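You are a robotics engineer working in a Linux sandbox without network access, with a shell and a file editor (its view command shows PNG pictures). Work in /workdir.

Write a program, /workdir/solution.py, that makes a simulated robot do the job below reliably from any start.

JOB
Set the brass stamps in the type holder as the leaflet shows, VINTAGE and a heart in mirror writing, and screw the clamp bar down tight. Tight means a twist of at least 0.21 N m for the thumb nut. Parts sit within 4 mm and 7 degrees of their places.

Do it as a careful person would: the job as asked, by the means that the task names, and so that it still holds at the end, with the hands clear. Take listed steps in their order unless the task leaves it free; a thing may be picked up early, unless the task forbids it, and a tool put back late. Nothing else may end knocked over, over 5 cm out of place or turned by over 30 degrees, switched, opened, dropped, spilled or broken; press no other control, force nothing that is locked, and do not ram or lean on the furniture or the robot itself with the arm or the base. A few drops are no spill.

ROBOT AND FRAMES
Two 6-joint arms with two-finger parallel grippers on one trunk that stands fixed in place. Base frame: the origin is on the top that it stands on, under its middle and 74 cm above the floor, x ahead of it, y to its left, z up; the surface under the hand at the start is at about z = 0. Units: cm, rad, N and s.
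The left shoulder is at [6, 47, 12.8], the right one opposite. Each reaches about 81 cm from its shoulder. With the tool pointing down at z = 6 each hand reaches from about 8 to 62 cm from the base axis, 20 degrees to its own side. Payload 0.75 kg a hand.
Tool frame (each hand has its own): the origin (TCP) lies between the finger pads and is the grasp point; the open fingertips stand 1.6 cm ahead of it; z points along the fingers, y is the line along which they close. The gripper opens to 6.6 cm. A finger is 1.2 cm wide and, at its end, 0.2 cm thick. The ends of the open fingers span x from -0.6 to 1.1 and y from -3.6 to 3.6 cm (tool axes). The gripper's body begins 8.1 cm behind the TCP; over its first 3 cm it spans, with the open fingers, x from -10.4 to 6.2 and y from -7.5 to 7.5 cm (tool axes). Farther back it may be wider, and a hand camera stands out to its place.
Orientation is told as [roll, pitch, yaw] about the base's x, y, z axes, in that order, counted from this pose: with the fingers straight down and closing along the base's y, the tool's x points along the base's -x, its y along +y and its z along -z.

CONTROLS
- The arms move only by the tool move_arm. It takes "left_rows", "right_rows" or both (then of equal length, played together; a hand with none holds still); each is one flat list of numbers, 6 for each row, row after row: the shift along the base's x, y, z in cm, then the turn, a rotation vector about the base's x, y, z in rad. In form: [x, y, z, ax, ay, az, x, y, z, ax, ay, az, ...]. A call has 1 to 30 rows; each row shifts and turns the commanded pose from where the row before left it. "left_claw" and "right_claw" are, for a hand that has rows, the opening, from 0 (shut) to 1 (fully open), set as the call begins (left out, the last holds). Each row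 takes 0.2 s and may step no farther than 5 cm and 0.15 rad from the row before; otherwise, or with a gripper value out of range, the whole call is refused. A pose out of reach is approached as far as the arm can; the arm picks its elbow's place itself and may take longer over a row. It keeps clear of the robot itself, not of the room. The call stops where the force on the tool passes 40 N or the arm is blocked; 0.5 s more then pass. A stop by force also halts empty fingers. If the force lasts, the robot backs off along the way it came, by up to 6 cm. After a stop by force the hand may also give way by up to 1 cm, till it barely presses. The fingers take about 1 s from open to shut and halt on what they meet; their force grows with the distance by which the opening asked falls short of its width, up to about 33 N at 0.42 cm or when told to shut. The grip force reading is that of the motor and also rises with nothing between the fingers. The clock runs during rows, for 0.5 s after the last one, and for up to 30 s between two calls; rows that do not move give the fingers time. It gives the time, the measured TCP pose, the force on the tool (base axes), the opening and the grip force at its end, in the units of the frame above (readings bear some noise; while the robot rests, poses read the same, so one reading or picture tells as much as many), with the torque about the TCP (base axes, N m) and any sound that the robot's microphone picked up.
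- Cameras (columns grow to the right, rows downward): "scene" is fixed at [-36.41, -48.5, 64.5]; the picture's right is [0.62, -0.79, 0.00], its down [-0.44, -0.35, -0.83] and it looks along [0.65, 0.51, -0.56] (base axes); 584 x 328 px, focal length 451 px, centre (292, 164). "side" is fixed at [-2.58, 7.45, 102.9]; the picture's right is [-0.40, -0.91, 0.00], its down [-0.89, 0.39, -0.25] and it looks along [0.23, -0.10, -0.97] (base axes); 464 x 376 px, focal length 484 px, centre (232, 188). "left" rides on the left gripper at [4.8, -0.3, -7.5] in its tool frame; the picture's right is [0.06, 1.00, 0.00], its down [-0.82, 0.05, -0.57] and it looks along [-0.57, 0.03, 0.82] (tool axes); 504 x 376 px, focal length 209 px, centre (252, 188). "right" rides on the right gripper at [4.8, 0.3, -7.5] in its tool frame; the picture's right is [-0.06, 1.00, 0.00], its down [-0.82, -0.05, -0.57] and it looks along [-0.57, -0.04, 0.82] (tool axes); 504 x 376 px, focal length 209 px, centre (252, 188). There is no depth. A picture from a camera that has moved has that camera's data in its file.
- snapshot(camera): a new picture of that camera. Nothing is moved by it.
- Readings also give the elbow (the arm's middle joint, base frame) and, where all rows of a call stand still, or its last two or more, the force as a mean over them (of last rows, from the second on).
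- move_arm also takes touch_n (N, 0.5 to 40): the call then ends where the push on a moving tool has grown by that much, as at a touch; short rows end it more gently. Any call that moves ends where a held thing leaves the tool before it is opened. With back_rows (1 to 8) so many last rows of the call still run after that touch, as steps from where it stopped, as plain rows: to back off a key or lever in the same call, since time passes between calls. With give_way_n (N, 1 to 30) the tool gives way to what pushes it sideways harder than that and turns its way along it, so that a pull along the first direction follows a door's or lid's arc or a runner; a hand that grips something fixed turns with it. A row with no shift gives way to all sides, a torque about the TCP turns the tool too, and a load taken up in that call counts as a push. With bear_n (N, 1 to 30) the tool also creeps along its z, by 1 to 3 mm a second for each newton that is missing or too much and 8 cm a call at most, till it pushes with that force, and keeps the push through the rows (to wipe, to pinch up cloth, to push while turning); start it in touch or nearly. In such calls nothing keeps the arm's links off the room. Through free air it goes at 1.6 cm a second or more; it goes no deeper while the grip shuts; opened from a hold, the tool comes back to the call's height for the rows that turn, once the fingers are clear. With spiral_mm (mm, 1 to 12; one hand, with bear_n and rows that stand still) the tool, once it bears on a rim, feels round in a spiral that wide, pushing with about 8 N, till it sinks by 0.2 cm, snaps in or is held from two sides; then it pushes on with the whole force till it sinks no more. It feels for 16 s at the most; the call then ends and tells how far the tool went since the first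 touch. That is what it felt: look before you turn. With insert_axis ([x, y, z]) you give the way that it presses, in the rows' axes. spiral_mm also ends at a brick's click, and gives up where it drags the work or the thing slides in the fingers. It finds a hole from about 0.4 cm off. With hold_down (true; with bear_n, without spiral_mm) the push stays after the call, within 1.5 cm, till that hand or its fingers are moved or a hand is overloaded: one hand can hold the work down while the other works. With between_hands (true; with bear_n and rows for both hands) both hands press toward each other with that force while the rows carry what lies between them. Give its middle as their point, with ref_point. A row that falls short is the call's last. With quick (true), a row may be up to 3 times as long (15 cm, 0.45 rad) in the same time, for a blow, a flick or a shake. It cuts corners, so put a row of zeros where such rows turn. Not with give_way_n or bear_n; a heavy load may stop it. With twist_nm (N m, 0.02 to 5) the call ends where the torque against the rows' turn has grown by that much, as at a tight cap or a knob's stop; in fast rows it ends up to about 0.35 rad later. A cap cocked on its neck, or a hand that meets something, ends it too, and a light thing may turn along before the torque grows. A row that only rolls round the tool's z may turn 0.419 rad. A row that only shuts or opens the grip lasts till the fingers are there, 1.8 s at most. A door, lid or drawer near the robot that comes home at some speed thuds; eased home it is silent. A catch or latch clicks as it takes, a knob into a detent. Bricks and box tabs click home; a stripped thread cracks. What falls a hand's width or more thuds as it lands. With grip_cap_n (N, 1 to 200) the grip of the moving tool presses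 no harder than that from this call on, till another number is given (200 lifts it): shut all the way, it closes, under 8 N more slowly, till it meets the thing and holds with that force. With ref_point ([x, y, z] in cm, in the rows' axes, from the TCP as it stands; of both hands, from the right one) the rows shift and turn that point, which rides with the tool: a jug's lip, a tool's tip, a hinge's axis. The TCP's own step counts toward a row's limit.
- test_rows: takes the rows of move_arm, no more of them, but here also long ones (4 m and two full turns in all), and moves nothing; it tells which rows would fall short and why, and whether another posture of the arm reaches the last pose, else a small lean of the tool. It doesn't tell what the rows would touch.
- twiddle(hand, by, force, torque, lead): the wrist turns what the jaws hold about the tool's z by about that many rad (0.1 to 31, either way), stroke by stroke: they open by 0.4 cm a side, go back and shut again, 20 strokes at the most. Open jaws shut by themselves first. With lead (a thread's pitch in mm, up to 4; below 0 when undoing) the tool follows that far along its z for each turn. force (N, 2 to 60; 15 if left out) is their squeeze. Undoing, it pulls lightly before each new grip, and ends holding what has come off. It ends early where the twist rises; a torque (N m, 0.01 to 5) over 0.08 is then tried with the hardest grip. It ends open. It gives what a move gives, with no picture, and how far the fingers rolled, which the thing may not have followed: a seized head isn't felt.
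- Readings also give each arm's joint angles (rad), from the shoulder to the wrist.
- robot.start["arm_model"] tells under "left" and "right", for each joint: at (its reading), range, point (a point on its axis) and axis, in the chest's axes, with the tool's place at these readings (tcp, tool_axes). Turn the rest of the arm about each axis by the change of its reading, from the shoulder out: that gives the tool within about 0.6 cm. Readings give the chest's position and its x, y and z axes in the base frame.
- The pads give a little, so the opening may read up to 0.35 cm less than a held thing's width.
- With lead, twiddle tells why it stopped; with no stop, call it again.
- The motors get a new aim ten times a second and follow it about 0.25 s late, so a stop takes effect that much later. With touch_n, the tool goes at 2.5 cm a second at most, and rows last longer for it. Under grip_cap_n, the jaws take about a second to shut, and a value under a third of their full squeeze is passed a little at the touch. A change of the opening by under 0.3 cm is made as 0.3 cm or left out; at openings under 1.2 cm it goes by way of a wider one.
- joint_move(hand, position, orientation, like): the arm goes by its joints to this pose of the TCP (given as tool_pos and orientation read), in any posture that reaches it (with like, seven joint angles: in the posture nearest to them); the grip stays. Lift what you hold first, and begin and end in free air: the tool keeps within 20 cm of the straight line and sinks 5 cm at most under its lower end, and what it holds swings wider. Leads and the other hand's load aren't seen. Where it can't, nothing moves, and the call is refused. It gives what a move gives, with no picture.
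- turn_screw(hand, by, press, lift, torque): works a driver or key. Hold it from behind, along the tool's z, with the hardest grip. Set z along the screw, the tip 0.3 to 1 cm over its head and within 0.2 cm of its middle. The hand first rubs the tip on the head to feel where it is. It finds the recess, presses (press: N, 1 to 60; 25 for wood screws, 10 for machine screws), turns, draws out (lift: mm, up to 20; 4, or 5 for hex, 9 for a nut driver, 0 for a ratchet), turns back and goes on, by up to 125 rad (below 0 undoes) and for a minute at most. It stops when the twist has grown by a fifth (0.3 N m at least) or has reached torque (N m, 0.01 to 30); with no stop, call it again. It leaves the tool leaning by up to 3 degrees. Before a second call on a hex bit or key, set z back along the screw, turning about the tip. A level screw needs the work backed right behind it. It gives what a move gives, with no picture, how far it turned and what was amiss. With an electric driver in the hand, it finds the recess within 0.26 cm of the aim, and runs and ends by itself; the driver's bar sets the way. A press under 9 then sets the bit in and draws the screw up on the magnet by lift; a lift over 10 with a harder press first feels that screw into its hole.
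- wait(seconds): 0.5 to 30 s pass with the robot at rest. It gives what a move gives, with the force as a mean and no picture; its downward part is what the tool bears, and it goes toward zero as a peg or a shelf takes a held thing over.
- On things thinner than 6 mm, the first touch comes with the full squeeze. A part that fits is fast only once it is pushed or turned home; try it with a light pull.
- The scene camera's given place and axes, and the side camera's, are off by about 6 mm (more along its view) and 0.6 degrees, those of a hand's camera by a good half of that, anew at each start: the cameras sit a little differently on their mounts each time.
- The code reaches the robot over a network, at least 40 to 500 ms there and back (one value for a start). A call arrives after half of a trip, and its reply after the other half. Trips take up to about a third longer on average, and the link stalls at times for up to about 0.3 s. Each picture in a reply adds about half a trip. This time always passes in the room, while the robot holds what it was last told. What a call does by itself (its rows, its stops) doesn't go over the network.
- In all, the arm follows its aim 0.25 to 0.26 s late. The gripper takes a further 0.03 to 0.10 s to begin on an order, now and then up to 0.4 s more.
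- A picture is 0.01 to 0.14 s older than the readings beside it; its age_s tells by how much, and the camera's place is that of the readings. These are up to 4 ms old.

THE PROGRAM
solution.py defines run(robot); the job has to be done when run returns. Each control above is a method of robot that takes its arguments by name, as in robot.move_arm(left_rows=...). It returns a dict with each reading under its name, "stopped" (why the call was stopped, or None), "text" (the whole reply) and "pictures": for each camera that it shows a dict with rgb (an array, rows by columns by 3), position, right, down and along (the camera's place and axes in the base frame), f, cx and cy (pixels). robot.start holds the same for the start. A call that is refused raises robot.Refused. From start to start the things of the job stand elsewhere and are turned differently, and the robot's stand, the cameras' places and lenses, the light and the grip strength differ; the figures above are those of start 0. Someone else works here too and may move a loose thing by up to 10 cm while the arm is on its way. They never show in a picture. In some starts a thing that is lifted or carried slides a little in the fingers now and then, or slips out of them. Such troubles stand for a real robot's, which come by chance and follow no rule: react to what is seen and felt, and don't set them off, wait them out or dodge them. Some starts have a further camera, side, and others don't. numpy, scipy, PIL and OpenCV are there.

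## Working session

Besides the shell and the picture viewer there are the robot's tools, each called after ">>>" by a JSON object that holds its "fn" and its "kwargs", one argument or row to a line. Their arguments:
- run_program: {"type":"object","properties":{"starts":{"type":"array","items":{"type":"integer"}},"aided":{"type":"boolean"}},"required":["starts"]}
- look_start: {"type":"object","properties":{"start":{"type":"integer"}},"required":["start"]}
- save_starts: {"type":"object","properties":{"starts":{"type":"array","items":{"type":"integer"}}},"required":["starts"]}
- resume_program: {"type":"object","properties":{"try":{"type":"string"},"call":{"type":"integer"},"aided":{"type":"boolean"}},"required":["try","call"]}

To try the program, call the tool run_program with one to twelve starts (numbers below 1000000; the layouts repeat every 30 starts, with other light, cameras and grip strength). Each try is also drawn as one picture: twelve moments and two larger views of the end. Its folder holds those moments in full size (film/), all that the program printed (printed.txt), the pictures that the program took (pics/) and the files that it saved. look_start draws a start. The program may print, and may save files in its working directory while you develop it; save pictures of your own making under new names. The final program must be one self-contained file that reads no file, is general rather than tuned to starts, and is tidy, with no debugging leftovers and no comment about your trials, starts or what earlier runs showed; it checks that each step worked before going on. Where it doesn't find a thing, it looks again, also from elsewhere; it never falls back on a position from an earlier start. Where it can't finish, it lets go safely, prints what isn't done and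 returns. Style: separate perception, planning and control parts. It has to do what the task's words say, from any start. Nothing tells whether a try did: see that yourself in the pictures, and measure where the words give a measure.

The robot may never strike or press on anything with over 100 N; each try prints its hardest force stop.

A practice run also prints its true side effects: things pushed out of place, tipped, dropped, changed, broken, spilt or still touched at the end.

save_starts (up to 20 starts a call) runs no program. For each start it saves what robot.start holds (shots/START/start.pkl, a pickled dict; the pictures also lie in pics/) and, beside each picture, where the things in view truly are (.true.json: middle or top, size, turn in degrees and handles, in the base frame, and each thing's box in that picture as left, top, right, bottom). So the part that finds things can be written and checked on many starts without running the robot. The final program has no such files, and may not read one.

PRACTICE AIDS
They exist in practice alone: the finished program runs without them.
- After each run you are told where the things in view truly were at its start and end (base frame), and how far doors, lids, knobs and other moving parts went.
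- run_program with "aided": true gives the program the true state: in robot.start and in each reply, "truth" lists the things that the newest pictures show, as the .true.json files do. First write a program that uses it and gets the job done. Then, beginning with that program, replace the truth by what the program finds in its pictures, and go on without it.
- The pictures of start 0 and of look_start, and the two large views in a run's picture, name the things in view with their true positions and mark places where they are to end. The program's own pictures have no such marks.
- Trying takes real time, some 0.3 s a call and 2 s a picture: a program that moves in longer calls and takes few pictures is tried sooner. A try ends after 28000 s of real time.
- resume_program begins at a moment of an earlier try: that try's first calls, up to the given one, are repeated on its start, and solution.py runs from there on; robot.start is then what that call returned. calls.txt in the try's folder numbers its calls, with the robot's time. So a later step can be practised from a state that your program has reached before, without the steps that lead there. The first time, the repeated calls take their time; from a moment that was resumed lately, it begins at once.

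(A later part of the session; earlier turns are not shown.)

```bash
cd /workdir && ls && wc -l src/* && cat build.sh && cat src/a_base.py src/b_control.py
```

```text
__pycache__
build.sh
core.py
devlog.py
explib.py
kin.py
pics
runs
shots
solution.py
src
start0
tmp
tools.py
vis0.py
  133 src/a_base.py
   97 src/b_control.py
  355 src/c_vision.py
  440 src/d_parts.py
  281 src/e_plan.py
   21 src/x_ctl.py
   51 src/x_explore.py
  101 src/x_mech.py
   23 src/x_nut.py
 1502 total
cat src/a_base.py src/b_control.py src/c_vision.py src/d_parts.py src/e_plan.py > core.py
"""Set the line VINTAGE + heart in the type holder and clamp it with the bar and the thumb nut.

Parts of this file: geometry, control (the arms), perception (the hand cameras), planning
(grasps and paths) and the job itself. Lengths are in cm, angles in rad, poses are 4 x 4 matrices.
"""
import collections
import copy
import itertools
import math

import cv2
import numpy as np

# ----------------------------------------------------------------------------------------------
# Geometry
# ----------------------------------------------------------------------------------------------

X, Y, Z = np.eye(3)
SIDE = {'left': 1, 'right': -1}


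def rot(vector):
    """Rotation matrix of a rotation vector."""
    return cv2.Rodrigues(np.asarray(vector, float))[0]


def rotvec(matrix):
    """Rotation vector of a rotation matrix."""
    skew = np.array([matrix[2, 1] - matrix[1, 2], matrix[0, 2] - matrix[2, 0], matrix[1, 0] - matrix[0, 1]]) / 2
    if np.trace(matrix) > 2.99:
        return skew
    return cv2.Rodrigues(np.ascontiguousarray(matrix))[0].ravel()


def pose(position=(0, 0, 0), rotation=np.eye(3)):
    result = np.eye(4)
    result[:3, :3], result[:3, 3] = rotation, position
    return result


def flat_pose(x, y, z, yaw):
    return pose((x, y, z), rot(yaw * Z))


def inverse(frame):
    return pose(-frame[:3, 3] @ frame[:3, :3], frame[:3, :3].T)


def apply(frame, points):
    return np.asarray(points) @ frame[:3, :3].T + frame[:3, 3]


def shifted(frame, shift):
    return pose(frame[:3, 3] + shift, frame[:3, :3])


def twisted(frame, twist, pivot):
    """The frame turned by twist[3:] about the pivot and shifted by twist[:3]."""
    turn = rot(twist[3:])
    return pose(turn @ (frame[:3, 3] - pivot) + pivot + twist[:3], turn @ frame[:3, :3])


def difference(start, end):
    """Shift and rotation vector that take one pose to another."""
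    return np.r_[end[:3, 3] - start[:3, 3], rotvec(end[:3, :3] @ start[:3, :3].T)]


def unit(vectors):
    return vectors / (np.linalg.norm(vectors, axis=-1, keepdims=True) + 1e-12)


def yaw_of(frame):
    return math.atan2(frame[1, 0], frame[0, 0])


def tool_pose(position, roll=0.0, pitch=0.0, yaw=0.0):
    """Tool pose in the robot's convention: all angles zero is fingers straight down."""
    return pose(position, rot(yaw * Z) @ rot(pitch * Y) @ rot(roll * X) @ np.diag([-1.0, 1.0, -1.0]))


UPPER_ARM = np.array([5.95, 0.0, 30.0])
FOREARM, HAND_LENGTH = 30.0, 20.0


def shoulder(hand):
    return np.array([6.0, 47.0 * SIDE[hand], 12.8])


def arm_frames(hand, q):
    """Tool pose, joint axes and joint positions at the joint angles q."""
    axes, frames, turn = [], [], np.eye(3)
    for axis, angle in zip((Z, Y, Y, Z, Y, Z), q):
        axes.append(turn @ axis)
        turn = turn @ rot(axis * angle)
        frames.append(turn)
    elbow = shoulder(hand) + frames[1] @ UPPER_ARM
    wrist = elbow + FOREARM * frames[2][:, 2]
    joints = [shoulder(hand)] * 2 + [elbow] + [wrist] * 3
    return pose(wrist + HAND_LENGTH * turn[:, 2], turn), np.array(axes), np.array(joints)


def forward(hand, q):
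    return arm_frames(hand, q)[0]


def joint_angles(hand, tool):
    """Elbow-up joint angles for a tool pose; a pose out of reach gives a straight elbow."""
    x, y, z = tool[:3, 3] - HAND_LENGTH * tool[:3, 2] - shoulder(hand)
    upper, kink = math.hypot(*UPPER_ARM), math.atan2(UPPER_ARM[0], UPPER_ARM[2])
    cosine = (x * x + y * y + z * z - upper ** 2 - FOREARM ** 2) / (2 * upper * FOREARM)
    bend = math.acos(min(1.0, max(-1.0, cosine)))
    waist = math.atan2(y, x)
    lean = math.atan2(math.hypot(x, y), z) - math.atan2(FOREARM * math.sin(bend), upper + FOREARM * math.cos(bend))
    w = (rot(waist * Z) @ rot((lean + bend) * Y)).T @ tool[:3, :3]
    return np.array([waist, lean - kink, bend + kink, math.atan2(w[1, 2], w[0, 2]),
                     math.acos(min(1.0, max(-1.0, w[2, 2]))), math.atan2(w[2, 1], -w[2, 0])])


def joint_path(hand, start, end, spacing=3.0):
    """Joint angles along a straight line of the TCP, with the wrist roll staying inside its range."""
    first, last = forward(hand, start), forward(hand, end)
    normal = np.cross(first[:3, 2], last[:3, 2])
    swing = unit(normal) * math.atan2(np.linalg.norm(normal), first[:3, 2] @ last[:3, 2])
    shift = last[:3, 3] - first[:3, 3]
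    count = math.ceil(max(np.linalg.norm(shift) / spacing, np.abs(end - start).max() / 0.25, 1))
    path = []
    for part in np.arange(1, count) / count:
        q = joint_angles(hand, pose(first[:3, 3] + part * shift, rot(part * swing) @ first[:3, :3]))
        q[5] = start[5] + part * (end[5] - start[5])
        path.append(q)
    return path + [end]


# ----------------------------------------------------------------------------------------------
# Control
# ----------------------------------------------------------------------------------------------

FULL_OPENING = 6.6


class Trouble(Exception):
    """A step did not work out."""


class Arm:
    """Moves one arm by joint angles.

    A joint rests behind its command by a sag and by a dead band from friction. Both grow with the
    lever of the hand's weight; what is left over is learnt from where the arm comes to rest.
    """
    SAG_PER_CM = np.array([0, 0.55, 0.15, 0.5, 0.2, 0]) / 1000
    BAND = np.array([5.1, 1.0, 7.6, 2.0, 1.8, 6.1]) / 1000
    BAND_PER_CM = np.array([0, 0.24, 0.03, 0.3, 0.2, 0]) / 1000
    LEAST_STEP = np.array([0.7, 0.8, 1.0, 2.0, 1.7, 6.0]) / 1000
    START_SAG = 0.85

    def __init__(self, robot, hand):
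        self.robot, self.hand = robot, hand
        self.read(robot.start)
        self.command, self.command_known = tool_pose(forward(hand, self.q)[:3, 3] + self.START_SAG * Z), True
        self.side = np.zeros(6)
        self.learnt = np.c_[[0, 0.007, -0.003, 0, -0.003, 0], np.zeros(6)]
        self.doubt = np.tile(np.diag([0.006, 0.0015]) ** 2, (6, 1, 1))

    def read(self, reply):
        self.q = joint_angles(self.hand, tool_pose(reply[self.hand + '_tool_pos'], *reply[self.hand + '_orientation']))
        self.width = reply[self.hand + '_width']
        self.reply = reply

    def aim(self, q, side):
        """The command that brings the joints to q from these sides; side 0 leaves a joint at rest."""
        tool, axes, joints = arm_frames(self.hand, q)
        lever = np.cross(axes, tool[:3, 3] - joints)[:, 2]
        band = self.BAND + self.BAND_PER_CM * np.abs(lever) + self.learnt[:, 1]
        return forward(self.hand, q + self.SAG_PER_CM * lever + self.learnt[:, 0] + side * band)

    def lose_command(self):
        """The robot has changed the command by itself: guess it until the next free move tells it."""
        self.command, self.command_known = self.aim(self.q, self.side), False

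    def learn(self, expected, distance):
        """Kalman step for each joint that has moved."""
        self.doubt += np.diag([0.0008 + 0.003 * distance, 0.0003 + 0.001 * distance]) ** 2
        rows = np.c_[np.abs(self.side), self.side]
        spread = np.einsum('jab,jb->ja', self.doubt, rows)
        gain = spread / ((spread * rows).sum(1) + 0.003 ** 2)[:, None]
        self.learnt += gain * np.clip(expected - self.q, -0.012, 0.012)[:, None]
        self.doubt -= gain[:, :, None] * spread[:, None, :]

    def send(self, rows, opening=None, **options):
        """Play the rows. Returns why they were not played to the end, or None."""
        if opening is not None:
            options[self.hand + '_claw'] = float(np.clip(opening / FULL_OPENING, 0, 1))
        for first in range(0, len(rows), 30):
            options[self.hand + '_rows'] = [float(value) for row in rows[first:first + 30] for value in row]
            self.read(self.robot.move_arm(**options))
            if self.reply['stopped'] or 'out of reach' in self.reply['text']:
                self.lose_command()
                return self.reply['stopped'] or 'out of reach'
        for row in rows:
            self.command = twisted(self.command, row, self.command[:3, 3])
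        return None

    def follow(self, path, opening=None, pace=3.0, free=True, **options):
        """Run through a list of joint angles at pace cm a row. free: the hand will touch nothing."""
        start = at = self.q
        aims = [self.command]
        for q in path:
            moving = np.abs(q - at) > self.LEAST_STEP
            side = np.where(moving, np.sign(q - at), 0 if len(aims) == 1 else self.side)
            if len(aims) == 1:
                aims.append(self.aim(at, side))
            at, self.side = np.where(moving, q, at), side
            aims.append(self.aim(at, side))
        rows = []
        for before, after in zip(aims, aims[1:]):
            step = difference(before, after)
            count = math.ceil(max(np.linalg.norm(step[:3]) / pace, np.linalg.norm(step[3:]) / 0.14, 1))
            rows += [step / count] * count
        rows[-1:] = [rows[-1] * 0.7, rows[-1] * 0.3]
        stopped = self.send(rows, opening, **options)
        if free and not stopped:
            if self.command_known:
                self.learn(at, min(1.0, np.linalg.norm(at - start)))
            else:
                self.command, self.command_known = self.aim(self.q, self.side), True
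        return stopped

    def grip(self, opening):
        return self.send([np.zeros(6)] * 2, opening)
```

```bash
cd /workdir && cat src/c_vision.py
```

```text
# ----------------------------------------------------------------------------------------------
# Perception: pictures and edge models
# ----------------------------------------------------------------------------------------------

LIGHT = np.array([1.0, 1.0, 1.0]) / 3
WARM = np.array([1.0, 0.0, -1.0])
FINGERTIP = np.array([0.27, 0.0, 1.5])
# Corners of one finger (x, y outward from its pad, z) in the tool frame.
FINGER_END = np.array([[0.85, 0, 1.6], [-0.3, 0, 1.6], [0.85, 0.25, 1.6], [-0.3, 0.25, 1.6], [1.9, 2.6, -3.5],
                       [-2.6, 0.6, -5.2], [-2.6, 2.6, -5.5]])
FINGER_ROOT = np.array([[1.9, 2.6, -3.5], [2.5, 0.8, -4.3], [2.5, 2.6, -4.3], [2.4, 2.6, -5.4], [-2.6, 0.6, -5.2],
                        [-2.6, 2.6, -5.5], [1.5, 2.6, -7], [-2, 0.7, -7.5], [1.5, 0.7, -7]])


def both_fingers(points, width):
    return [points * [1, sign, 1] + [0, sign * width / 2, 0] for sign in (-1, 1)]


class View:
    """One picture of a hand camera. `camera` is its pose in the frame in which things are sought."""

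    def __init__(self, picture, hand, q, width):
        self.hand, self.q, self.width = hand, q, width
        self.focal = picture['f']
        self.centre = np.array([picture['cx'], picture['cy']]) - 0.5
        self.rgb = cv2.GaussianBlur(picture['rgb'].astype(np.float32), (0, 0), 0.6)
        self.free = np.zeros(self.rgb.shape[:2], np.uint8)
        self.free[2:-2, 2:-2] = 1
        self.camera = self.tool = np.eye(4)

    def blank(self, image, corners, margin):
        """Zero the part of an image that shows the solid with these corners."""
        if np.mean((corners - self.camera[:3, 3]) @ self.camera[:3, 2]) > 1:
            hull = cv2.convexHull(self.project(corners).round().astype(np.int32))
            cv2.fillConvexPoly(image, hull, 0)
            cv2.polylines(image, [hull], True, 0, 2 * margin + 1)

    def mask_fingers(self, mount):
        self.camera = mount
        for corners in both_fingers(FINGER_END, self.width) + both_fingers(FINGER_ROOT, self.width):
            self.blank(self.free, corners, 2)

    def project(self, points):
        local = (points - self.camera[:3, 3]) @ self.camera[:3, :3]
        return self.focal * local[..., :2] / np.maximum(local[..., 2:], 0.3) + self.centre

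    def rays(self, pixels):
        local = (np.asarray(pixels, float) - self.centre) / self.focal
        return np.concatenate([local, np.ones_like(local[..., :1])], -1) @ self.camera[:3, :3].T

    def on_level(self, pixels, z):
        """Where the rays through the pixels reach the height z."""
        rays = self.rays(pixels)
        return self.camera[:3, 3] + rays * (z - self.camera[2, 3]) / np.minimum(rays[..., 2:], -1e-3)

    def at(self, pixels):
        """Colours at a 2-D array of pixels, and which of them show the room rather than the fingers."""
        pixels = pixels.astype(np.float32)
        return (cv2.remap(self.rgb, pixels, None, cv2.INTER_LINEAR, borderMode=cv2.BORDER_REPLICATE),
                cv2.remap(self.free, pixels, None, cv2.INTER_NEAREST) > 0)


def line(start, end, high, channel, spacing, facing=Z, hidden=0 * Z):
    """Samples on an edge; the colour channel is higher on the side that `high` points to.

    The edge shows when the face with the normal `facing` does, and that with the normal `hidden` does not.
    """
    start, end = np.array(start, float), np.array(end, float)
    count = max(1, round(np.linalg.norm(end - start) / spacing))
    return [np.r_[start + (end - start) * (k + 0.5) / count, unit(end - start), high, channel, facing, hidden]
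            for k in range(count)]


class Edges:
    """Sample points on the edges of a thing, in its own frame. Boxes (low, high corner) can hide them."""

    def __init__(self, lines, boxes=()):
        self.points, self.along, self.high, self.channel, self.facing, self.hidden = np.split(np.vstack(lines), 6, axis=1)
        self.boxes = [np.array(box, float) for box in boxes]

    def visible(self, eye):
        rays = eye - self.points + 1e-9
        towards = unit(rays)
        seen = ((towards * self.facing).sum(1) > 0.05) & ((towards * self.hidden).sum(1) <= 0.05)
        for low, high in self.boxes:
            one, other = (low + 0.02 - self.points) / rays, (high - 0.02 - self.points) / rays
            seen &= np.maximum(one, other).min(1) < np.maximum(np.minimum(one, other).max(1), 0)
        return seen


def match_edges(view, edges, frame, radius):
    """Look for each visible edge sample within radius pixels of where the frame puts it.

    Returns the samples' places, how their pixels move across the edge per cm, the offsets found
    (pixels) and the number of samples that should have been seen.
    """
    eye, axes = view.camera[:3, 3], view.camera[:3, :3]
    points = apply(frame, edges.points)
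    pixels = view.project(points)
    keep = edges.visible(apply(inverse(frame), eye)) & view.at(pixels[None])[1][0] & ((points - eye) @ axes[:, 2] > 1)
    if not keep.any():
        return points[keep], points[keep], np.zeros(0), 0
    points, pixels = points[keep], pixels[keep]
    normal = np.cross(points - eye, edges.along[keep] @ frame[:3, :3].T)
    normal *= np.where((normal * (edges.high[keep] @ frame[:3, :3].T)).sum(1) < 0, -1, 1)[:, None]
    normal /= np.linalg.norm(normal @ axes[:, :2], axis=1)[:, None] + 1e-9
    slope = normal * view.focal / ((points - eye) @ axes[:, 2])[:, None]

    step, reach = max(0.5, radius / 12), (1 if radius < 6 else 2)
    count = round(radius / step) + reach + 1
    offsets = np.arange(-count, count + 1) * step
    colours, free = view.at(pixels[:, None] + offsets[:, None] * (normal @ axes[:, :2])[:, None])
    change = colours[:, 2 * reach:] - colours[:, :-2 * reach]
    channel = edges.channel[keep]
    rise = np.where(channel.any(1)[:, None], np.einsum('nkc,nc->nk', change, channel), np.linalg.norm(change, axis=2))
    offsets = offsets[reach:-reach]
    peak = (rise[:, 1:-1] >= rise[:, :-2]) & (rise[:, 1:-1] >= rise[:, 2:]) & free[:, reach + 1:-reach - 1]
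    score = np.where(peak, rise[:, 1:-1], 0) / (1 + (offsets[1:-1] / radius) ** 2)
    best, rows = score.argmax(1) + 1, np.arange(len(points))
    left, top, right = rise[rows, best - 1], rise[rows, best], rise[rows, best + 1]
    offset = offsets[best] + step * 0.5 * (left - right) / np.minimum(left - 2 * top + right, -1e-6)
    found = score.max(1) > 2.5
    return points[found], slope[found], offset[found], len(points)


def twist_rows(points, slope, pivot):
    """How the samples' pixels move when the thing is shifted and turned about the pivot."""
    return np.hstack([slope, np.cross(points - pivot, slope)])


def edge_weights(offset, radius):
    spread = max(radius / 3, 0.7)
    return 1 / (spread ** 2 + offset ** 2)


def finger_edges(width):
    lines = []
    for sign, ends in zip((-1, 1), both_fingers(np.array(
            [[0.828, 0.194, 1.561], [1.583, 1.812, -2.2], [-0.192, 0.015, 1.331], [-2.215, 0.575, -4.141],
             [0.622, -0.002, 1.516], [-0.081, -0.009, 1.497]]), width)):
        lines += [line(ends[0], ends[1], X, LIGHT, 0.3, -Z), line(ends[2], ends[3], -sign * Y, LIGHT, 0.3, -Z),
                  line(ends[4], ends[5], -sign * Y, LIGHT, 0.25, -Z)]
    return Edges(lines)


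def find_mount(hand, views):
    """Pose of a hand's camera in the tool frame, from pictures of its fingers at several openings."""
    tilt, roll = math.radians(35), rot(-0.0596 * SIDE[hand] * Z)
    axes = np.array([Y, [-math.cos(tilt), 0, -math.sin(tilt)], [-math.sin(tilt), 0, math.cos(tilt)]]).T
    built = pose(roll @ [4.8, 0, -7.5], roll @ axes)
    prior, twist = np.diag(1 / np.array([0.28, 0.28, 0.4, 0.005, 0.005, 0.005]) ** 2), np.zeros(6)
    models = [finger_edges(view.width) for view in views]
    for radius in (30, 30, 30, 20, 20, 20, 10, 10, 5, 5, 3, 3, 2, 2):
        matrix, vector = prior.copy(), -prior @ twist
        for view, edges in zip(views, models):
            view.camera = twisted(built, twist, built[:3, 3])
            points, slope, offset, _ = match_edges(view, edges, np.eye(4), radius)
            rows = -twist_rows(points, slope, view.camera[:3, 3])
            weighted = rows.T * edge_weights(offset, radius)
            matrix, vector = matrix + weighted @ rows, vector + weighted @ offset
        twist = twist + np.linalg.solve(matrix, vector)
    return twisted(built, twist, built[:3, 3])


# ----------------------------------------------------------------------------------------------
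# Perception: board, holder and the arms' true poses
# ----------------------------------------------------------------------------------------------

# The board's frame lies on the mat, x along its length. The holder's frame lies on the mat under
# its middle, x toward the stop and y toward the top of the letters.
MAT_LEVEL = 1.12
BOARD_HALF, MAT_HALF = np.array([31.0, 14.0]), np.array([30.4, 13.4])
PLATE_ENDS, PLATE_HALF, PLATE_TOP = (-7.97, 16.39), 3.185, 1.35
RAIL_START, RAIL_INNER, RAIL_OUTER, RAIL_TOP, STOP_FACE = -1.66, 1.28, 2.0, 2.3, 15.01
HOLDER_BOXES = [((PLATE_ENDS[0], -PLATE_HALF, 0), (PLATE_ENDS[1], PLATE_HALF, PLATE_TOP)),
                ((RAIL_START, RAIL_INNER, 0), (PLATE_ENDS[1], RAIL_OUTER, RAIL_TOP)),
                ((RAIL_START, -RAIL_OUTER, 0), (PLATE_ENDS[1], -RAIL_INNER, RAIL_TOP)),
                ((STOP_FACE, -RAIL_OUTER, 0), (PLATE_ENDS[1], RAIL_OUTER, RAIL_TOP)),
                ((-16.4, -1.1, 0.2), (PLATE_ENDS[0], 1.1, 2.4))]


def mat_edges(channel):
    a, b = MAT_HALF
    return Edges([line((-a, s * b, 0), (a, s * b, 0), s * Y, channel, 1.0) for s in (-1, 1)]
                 + [line((s * a, -b, 0), (s * a, b, 0), s * X, channel, 1.0) for s in (-1, 1)])


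def holder_edges(with_rails):
    (rear, front), lines = PLATE_ENDS, []
    for s in (-1, 1):
        lines += [((rear, s * PLATE_HALF, PLATE_TOP), (front, s * PLATE_HALF, PLATE_TOP), -s * Y, LIGHT, 0.6),
                  ((rear, s * PLATE_HALF, PLATE_TOP), (rear, s * 0.8, PLATE_TOP), X, LIGHT, 0.4),
                  ((front, s * PLATE_HALF, PLATE_TOP), (front, s * RAIL_OUTER, PLATE_TOP), -X, LIGHT, 0.4),
                  ((front, 0, RAIL_TOP), (front, s * RAIL_OUTER, RAIL_TOP), -X, LIGHT, 0.5)]
        if with_rails:
            lines += [((RAIL_START, s * RAIL_INNER, RAIL_TOP), (STOP_FACE, s * RAIL_INNER, RAIL_TOP), s * Y, LIGHT, 0.7),
                      ((RAIL_START, s * RAIL_OUTER, RAIL_TOP), (front, s * RAIL_OUTER, RAIL_TOP), -s * Y, LIGHT, 0.7),
                      ((RAIL_START, s * RAIL_INNER, RAIL_TOP), (RAIL_START, s * RAIL_OUTER, RAIL_TOP), X, LIGHT, 0.3),
                      ((STOP_FACE, 0, RAIL_TOP), (STOP_FACE, s * RAIL_INNER, RAIL_TOP), X, LIGHT, 0.4)]
    return Edges([line(*entry) for entry in lines], HOLDER_BOXES)


COARSE_EDGES = {'board': mat_edges(LIGHT), 'holder': holder_edges(False)}
FINE_EDGES = {'board': mat_edges(WARM), 'holder': holder_edges(True)}


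def grid_of(xs, ys, level):
    xs, ys = np.meshgrid(xs, ys, indexing='ij')
    return np.dstack([xs, ys, np.full_like(xs, level)])


def blend(views, places, falloff=4):
    """What the pictures show at a 2-D array of places, the nearer pictures counting more; nan where unseen."""
    total, weight = 0, 0
    for view in views:
        colours, free = view.at(view.project(places))
        share = (free / np.linalg.norm(places - view.camera[:3, 3], axis=2) ** falloff)[..., None]
        total, weight = total + colours * share, weight + share
    with np.errstate(invalid='ignore'):
        return total / weight


def top_view(views, level):
    """The pictures blended into one map of the table. Returns the cells' places and their colours."""
    places = grid_of(np.arange(4, 58, 0.5), np.arange(-52, 52, 0.5), level)
    return places, blend(views, places)


def best_placement(places, features, regions, yaws):
    """Slide and turn a pattern over feature maps. regions(x, y) gives (higher, lower) areas for each map."""
    cell = places[1, 0, 0] - places[0, 0, 0]
    xs, ys = np.meshgrid(*[np.arange(-34, 34.01, cell)] * 2, indexing='ij')
    maps = [np.nan_to_num(feature - np.nanmedian(feature)).astype(np.float32) for feature in features]
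    results = []
    for yaw in yaws:
        areas = regions(xs * math.cos(yaw) + ys * math.sin(yaw), ys * math.cos(yaw) - xs * math.sin(yaw))
        score = sum(cv2.filter2D(feature, -1, higher / higher.sum() - lower / lower.sum(), borderType=cv2.BORDER_CONSTANT)
                    for feature, (higher, lower) in zip(maps, areas))
        results.append((score.max(), *places[np.unravel_index(score.argmax(), score.shape)][:2], yaw))
    return np.array(max(results)[1:])


def find_board(places, colours):
    """The mat is a dark rectangle in a light frame, lying across the front of the robot."""
    def regions(x, y):
        outside = np.maximum(np.abs(x) - MAT_HALF[0], np.abs(y) - MAT_HALF[1])
        return [((outside > 0) & (outside < 2), (outside < 0) & (outside > -4))]
    light = colours @ LIGHT
    light = np.clip(light / np.nanmedian(light), 0.55, 1.0)
    return best_placement(places, [light], regions, np.radians(np.arange(-120, -59, 2)))


def find_holder(places, colours):
    """The holder is a light plate on the mat with a red handle at one end."""
    def regions(x, y):
        plate = np.maximum(np.abs(x - np.mean(PLATE_ENDS)) - np.ptp(PLATE_ENDS) / 2, np.abs(y) - PLATE_HALF)
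        handle = np.maximum(np.abs(x + 13.3) - 3.1, np.abs(y) - 1.0)
        return [(plate < 0, (plate > 0) & (plate < 1.5)), (handle < 0, (handle > 0.5) & (handle < 2))]
    logs = np.log(colours + 10)
    return best_placement(places, [logs[..., 2], logs[..., 0] - logs[..., 1]], regions, np.radians(np.arange(0, 360, 3)))


class Registration:
    """Joint estimate of the board, the holder and what each arm's readings miss.

    For an arm the unknowns are six joint offsets and a turn of its camera about the fingertips;
    for the board and the holder x, y and yaw. Each picture also gets a small pose error of its own.
    """
    SLOTS = {'left': slice(0, 9), 'right': slice(9, 18), 'board': slice(18, 21), 'holder': slice(21, 24)}
    ARM_SPREAD = [0.03, 0.02, 0.02, 0.06, 0.05, 0.06, 0.008, 0.008, 0.008]
    PICTURE_SPREAD = np.array([0.06, 0.06, 0.06, 0.003, 0.003, 0.003])

    def __init__(self):
        self.mounts = {}
        self.x = np.zeros(24)
        information = np.diag(np.array(self.ARM_SPREAD * 2 + [3, 3, 0.1] * 2) ** -2.0)
        for hand, side in SIDE.items():
            # The readings are off by degrees in direction, but only by millimetres in place.
            tool, axes, joints = arm_frames(hand, joint_angles(hand, tool_pose((30, 15 * side, 10))))
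            rows = np.zeros((3, 24))
            rows[:, self.SLOTS[hand]][:, :6] = np.cross(axes, tool[:3, 3] - joints).T
            information += rows.T @ rows / 0.5 ** 2
        self.covariance = np.linalg.inv(information)

    def offsets(self, hand):
        return self.x[self.SLOTS[hand]][:6]

    def frame(self, name):
        x, y, yaw = self.x[self.SLOTS[name]]
        return flat_pose(x, y, MAT_LEVEL, yaw)

    def restart(self, name, values):
        """Begin anew with the board or the holder from a rough x, y and yaw."""
        slot = self.SLOTS[name]
        self.x[slot] = values
        self.covariance[slot, slot] += np.diag([3, 3, 0.1]) ** 2

    def loosen(self, hand, spread):
        """Allow for the arm's errors having changed a little, and the holder having shifted by about this much."""
        self.covariance[self.SLOTS[hand], self.SLOTS[hand]] += np.eye(9) * 0.0004 ** 2
        self.covariance[self.SLOTS['holder'], self.SLOTS['holder']] += np.diag([spread, spread, spread / 12]) ** 2

    def place(self, view, error=np.zeros(6)):
        """Set the poses of the view's tool and camera. Returns how the camera moves with the arm's unknowns."""
        values = self.x[self.SLOTS[view.hand]]
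        tool, axes, joints = arm_frames(view.hand, view.q + values[:6])
        pivot = apply(tool, FINGERTIP)
        view.tool = twisted(tool, error, pivot)
        view.camera = view.tool @ twisted(self.mounts[view.hand], np.r_[0, 0, 0, values[6:]], FINGERTIP)
        return np.block([[np.cross(axes, pivot - joints).T, np.zeros((3, 3))], [axes.T, tool[:3, :3]]])

    def equations(self, view, error, radius):
        """Normal equations of one picture in the 24 unknowns and its own error."""
        by_arm = self.place(view, error)
        matrix = np.diag(np.r_[np.zeros(24), self.PICTURE_SPREAD ** -2.0])
        vector = np.r_[np.zeros(24), -error / self.PICTURE_SPREAD ** 2]
        view.support = {}
        for name, edges in (FINE_EDGES if radius < 5 else COARSE_EDGES).items():
            frame = self.frame(name)
            points, slope, offset, expected = match_edges(view, edges, frame, radius)
            view.support[name] = (int(np.sum(np.abs(offset) < 1)), expected)
            rows = np.zeros((len(offset), 30))
            rows[:, 24:] = -twist_rows(points, slope, apply(view.tool, FINGERTIP))
            rows[:, self.SLOTS[view.hand]] = rows[:, 24:] @ by_arm
            rows[:, self.SLOTS[name]] = twist_rows(points, slope, frame[:3, 3])[:, [0, 1, 5]]
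            weighted = rows.T * edge_weights(offset, radius) / 3
            matrix, vector = matrix + weighted @ rows, vector + weighted @ offset
        return matrix, vector

    def absorb(self, views, radii):
        """Refine the estimate with new pictures, searching for edges within each radius in turn."""
        start, prior = self.x.copy(), np.linalg.inv(self.covariance)
        errors = [np.zeros(6) for _ in views]
        for radius in radii:
            total, pull, own = prior.copy(), prior @ (start - self.x), []
            for view, error in zip(views, errors):
                matrix, vector = self.equations(view, error, radius)
                own.append(np.linalg.solve(matrix[24:, 24:], np.c_[matrix[24:, :24], vector[24:]]))
                total += matrix[:24, :24] - matrix[:24, 24:] @ own[-1][:, :24]
                pull += vector[:24] - matrix[:24, 24:] @ own[-1][:, 24]
            step = np.linalg.solve(total, pull)
            self.x += step
            errors = [error + terms[:, 24] - terms[:, :24] @ step for error, terms in zip(errors, own)]
        self.covariance = np.linalg.inv(total)
        for view, error in zip(views, errors):
            self.place(view, error)
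            view.error = error


def support_of(name, views):
    """The share of the board's or the holder's edges that were found in registered pictures."""
    found, expected = np.sum([view.support[name] for view in views], axis=0)
    return found / max(expected, 1)
```

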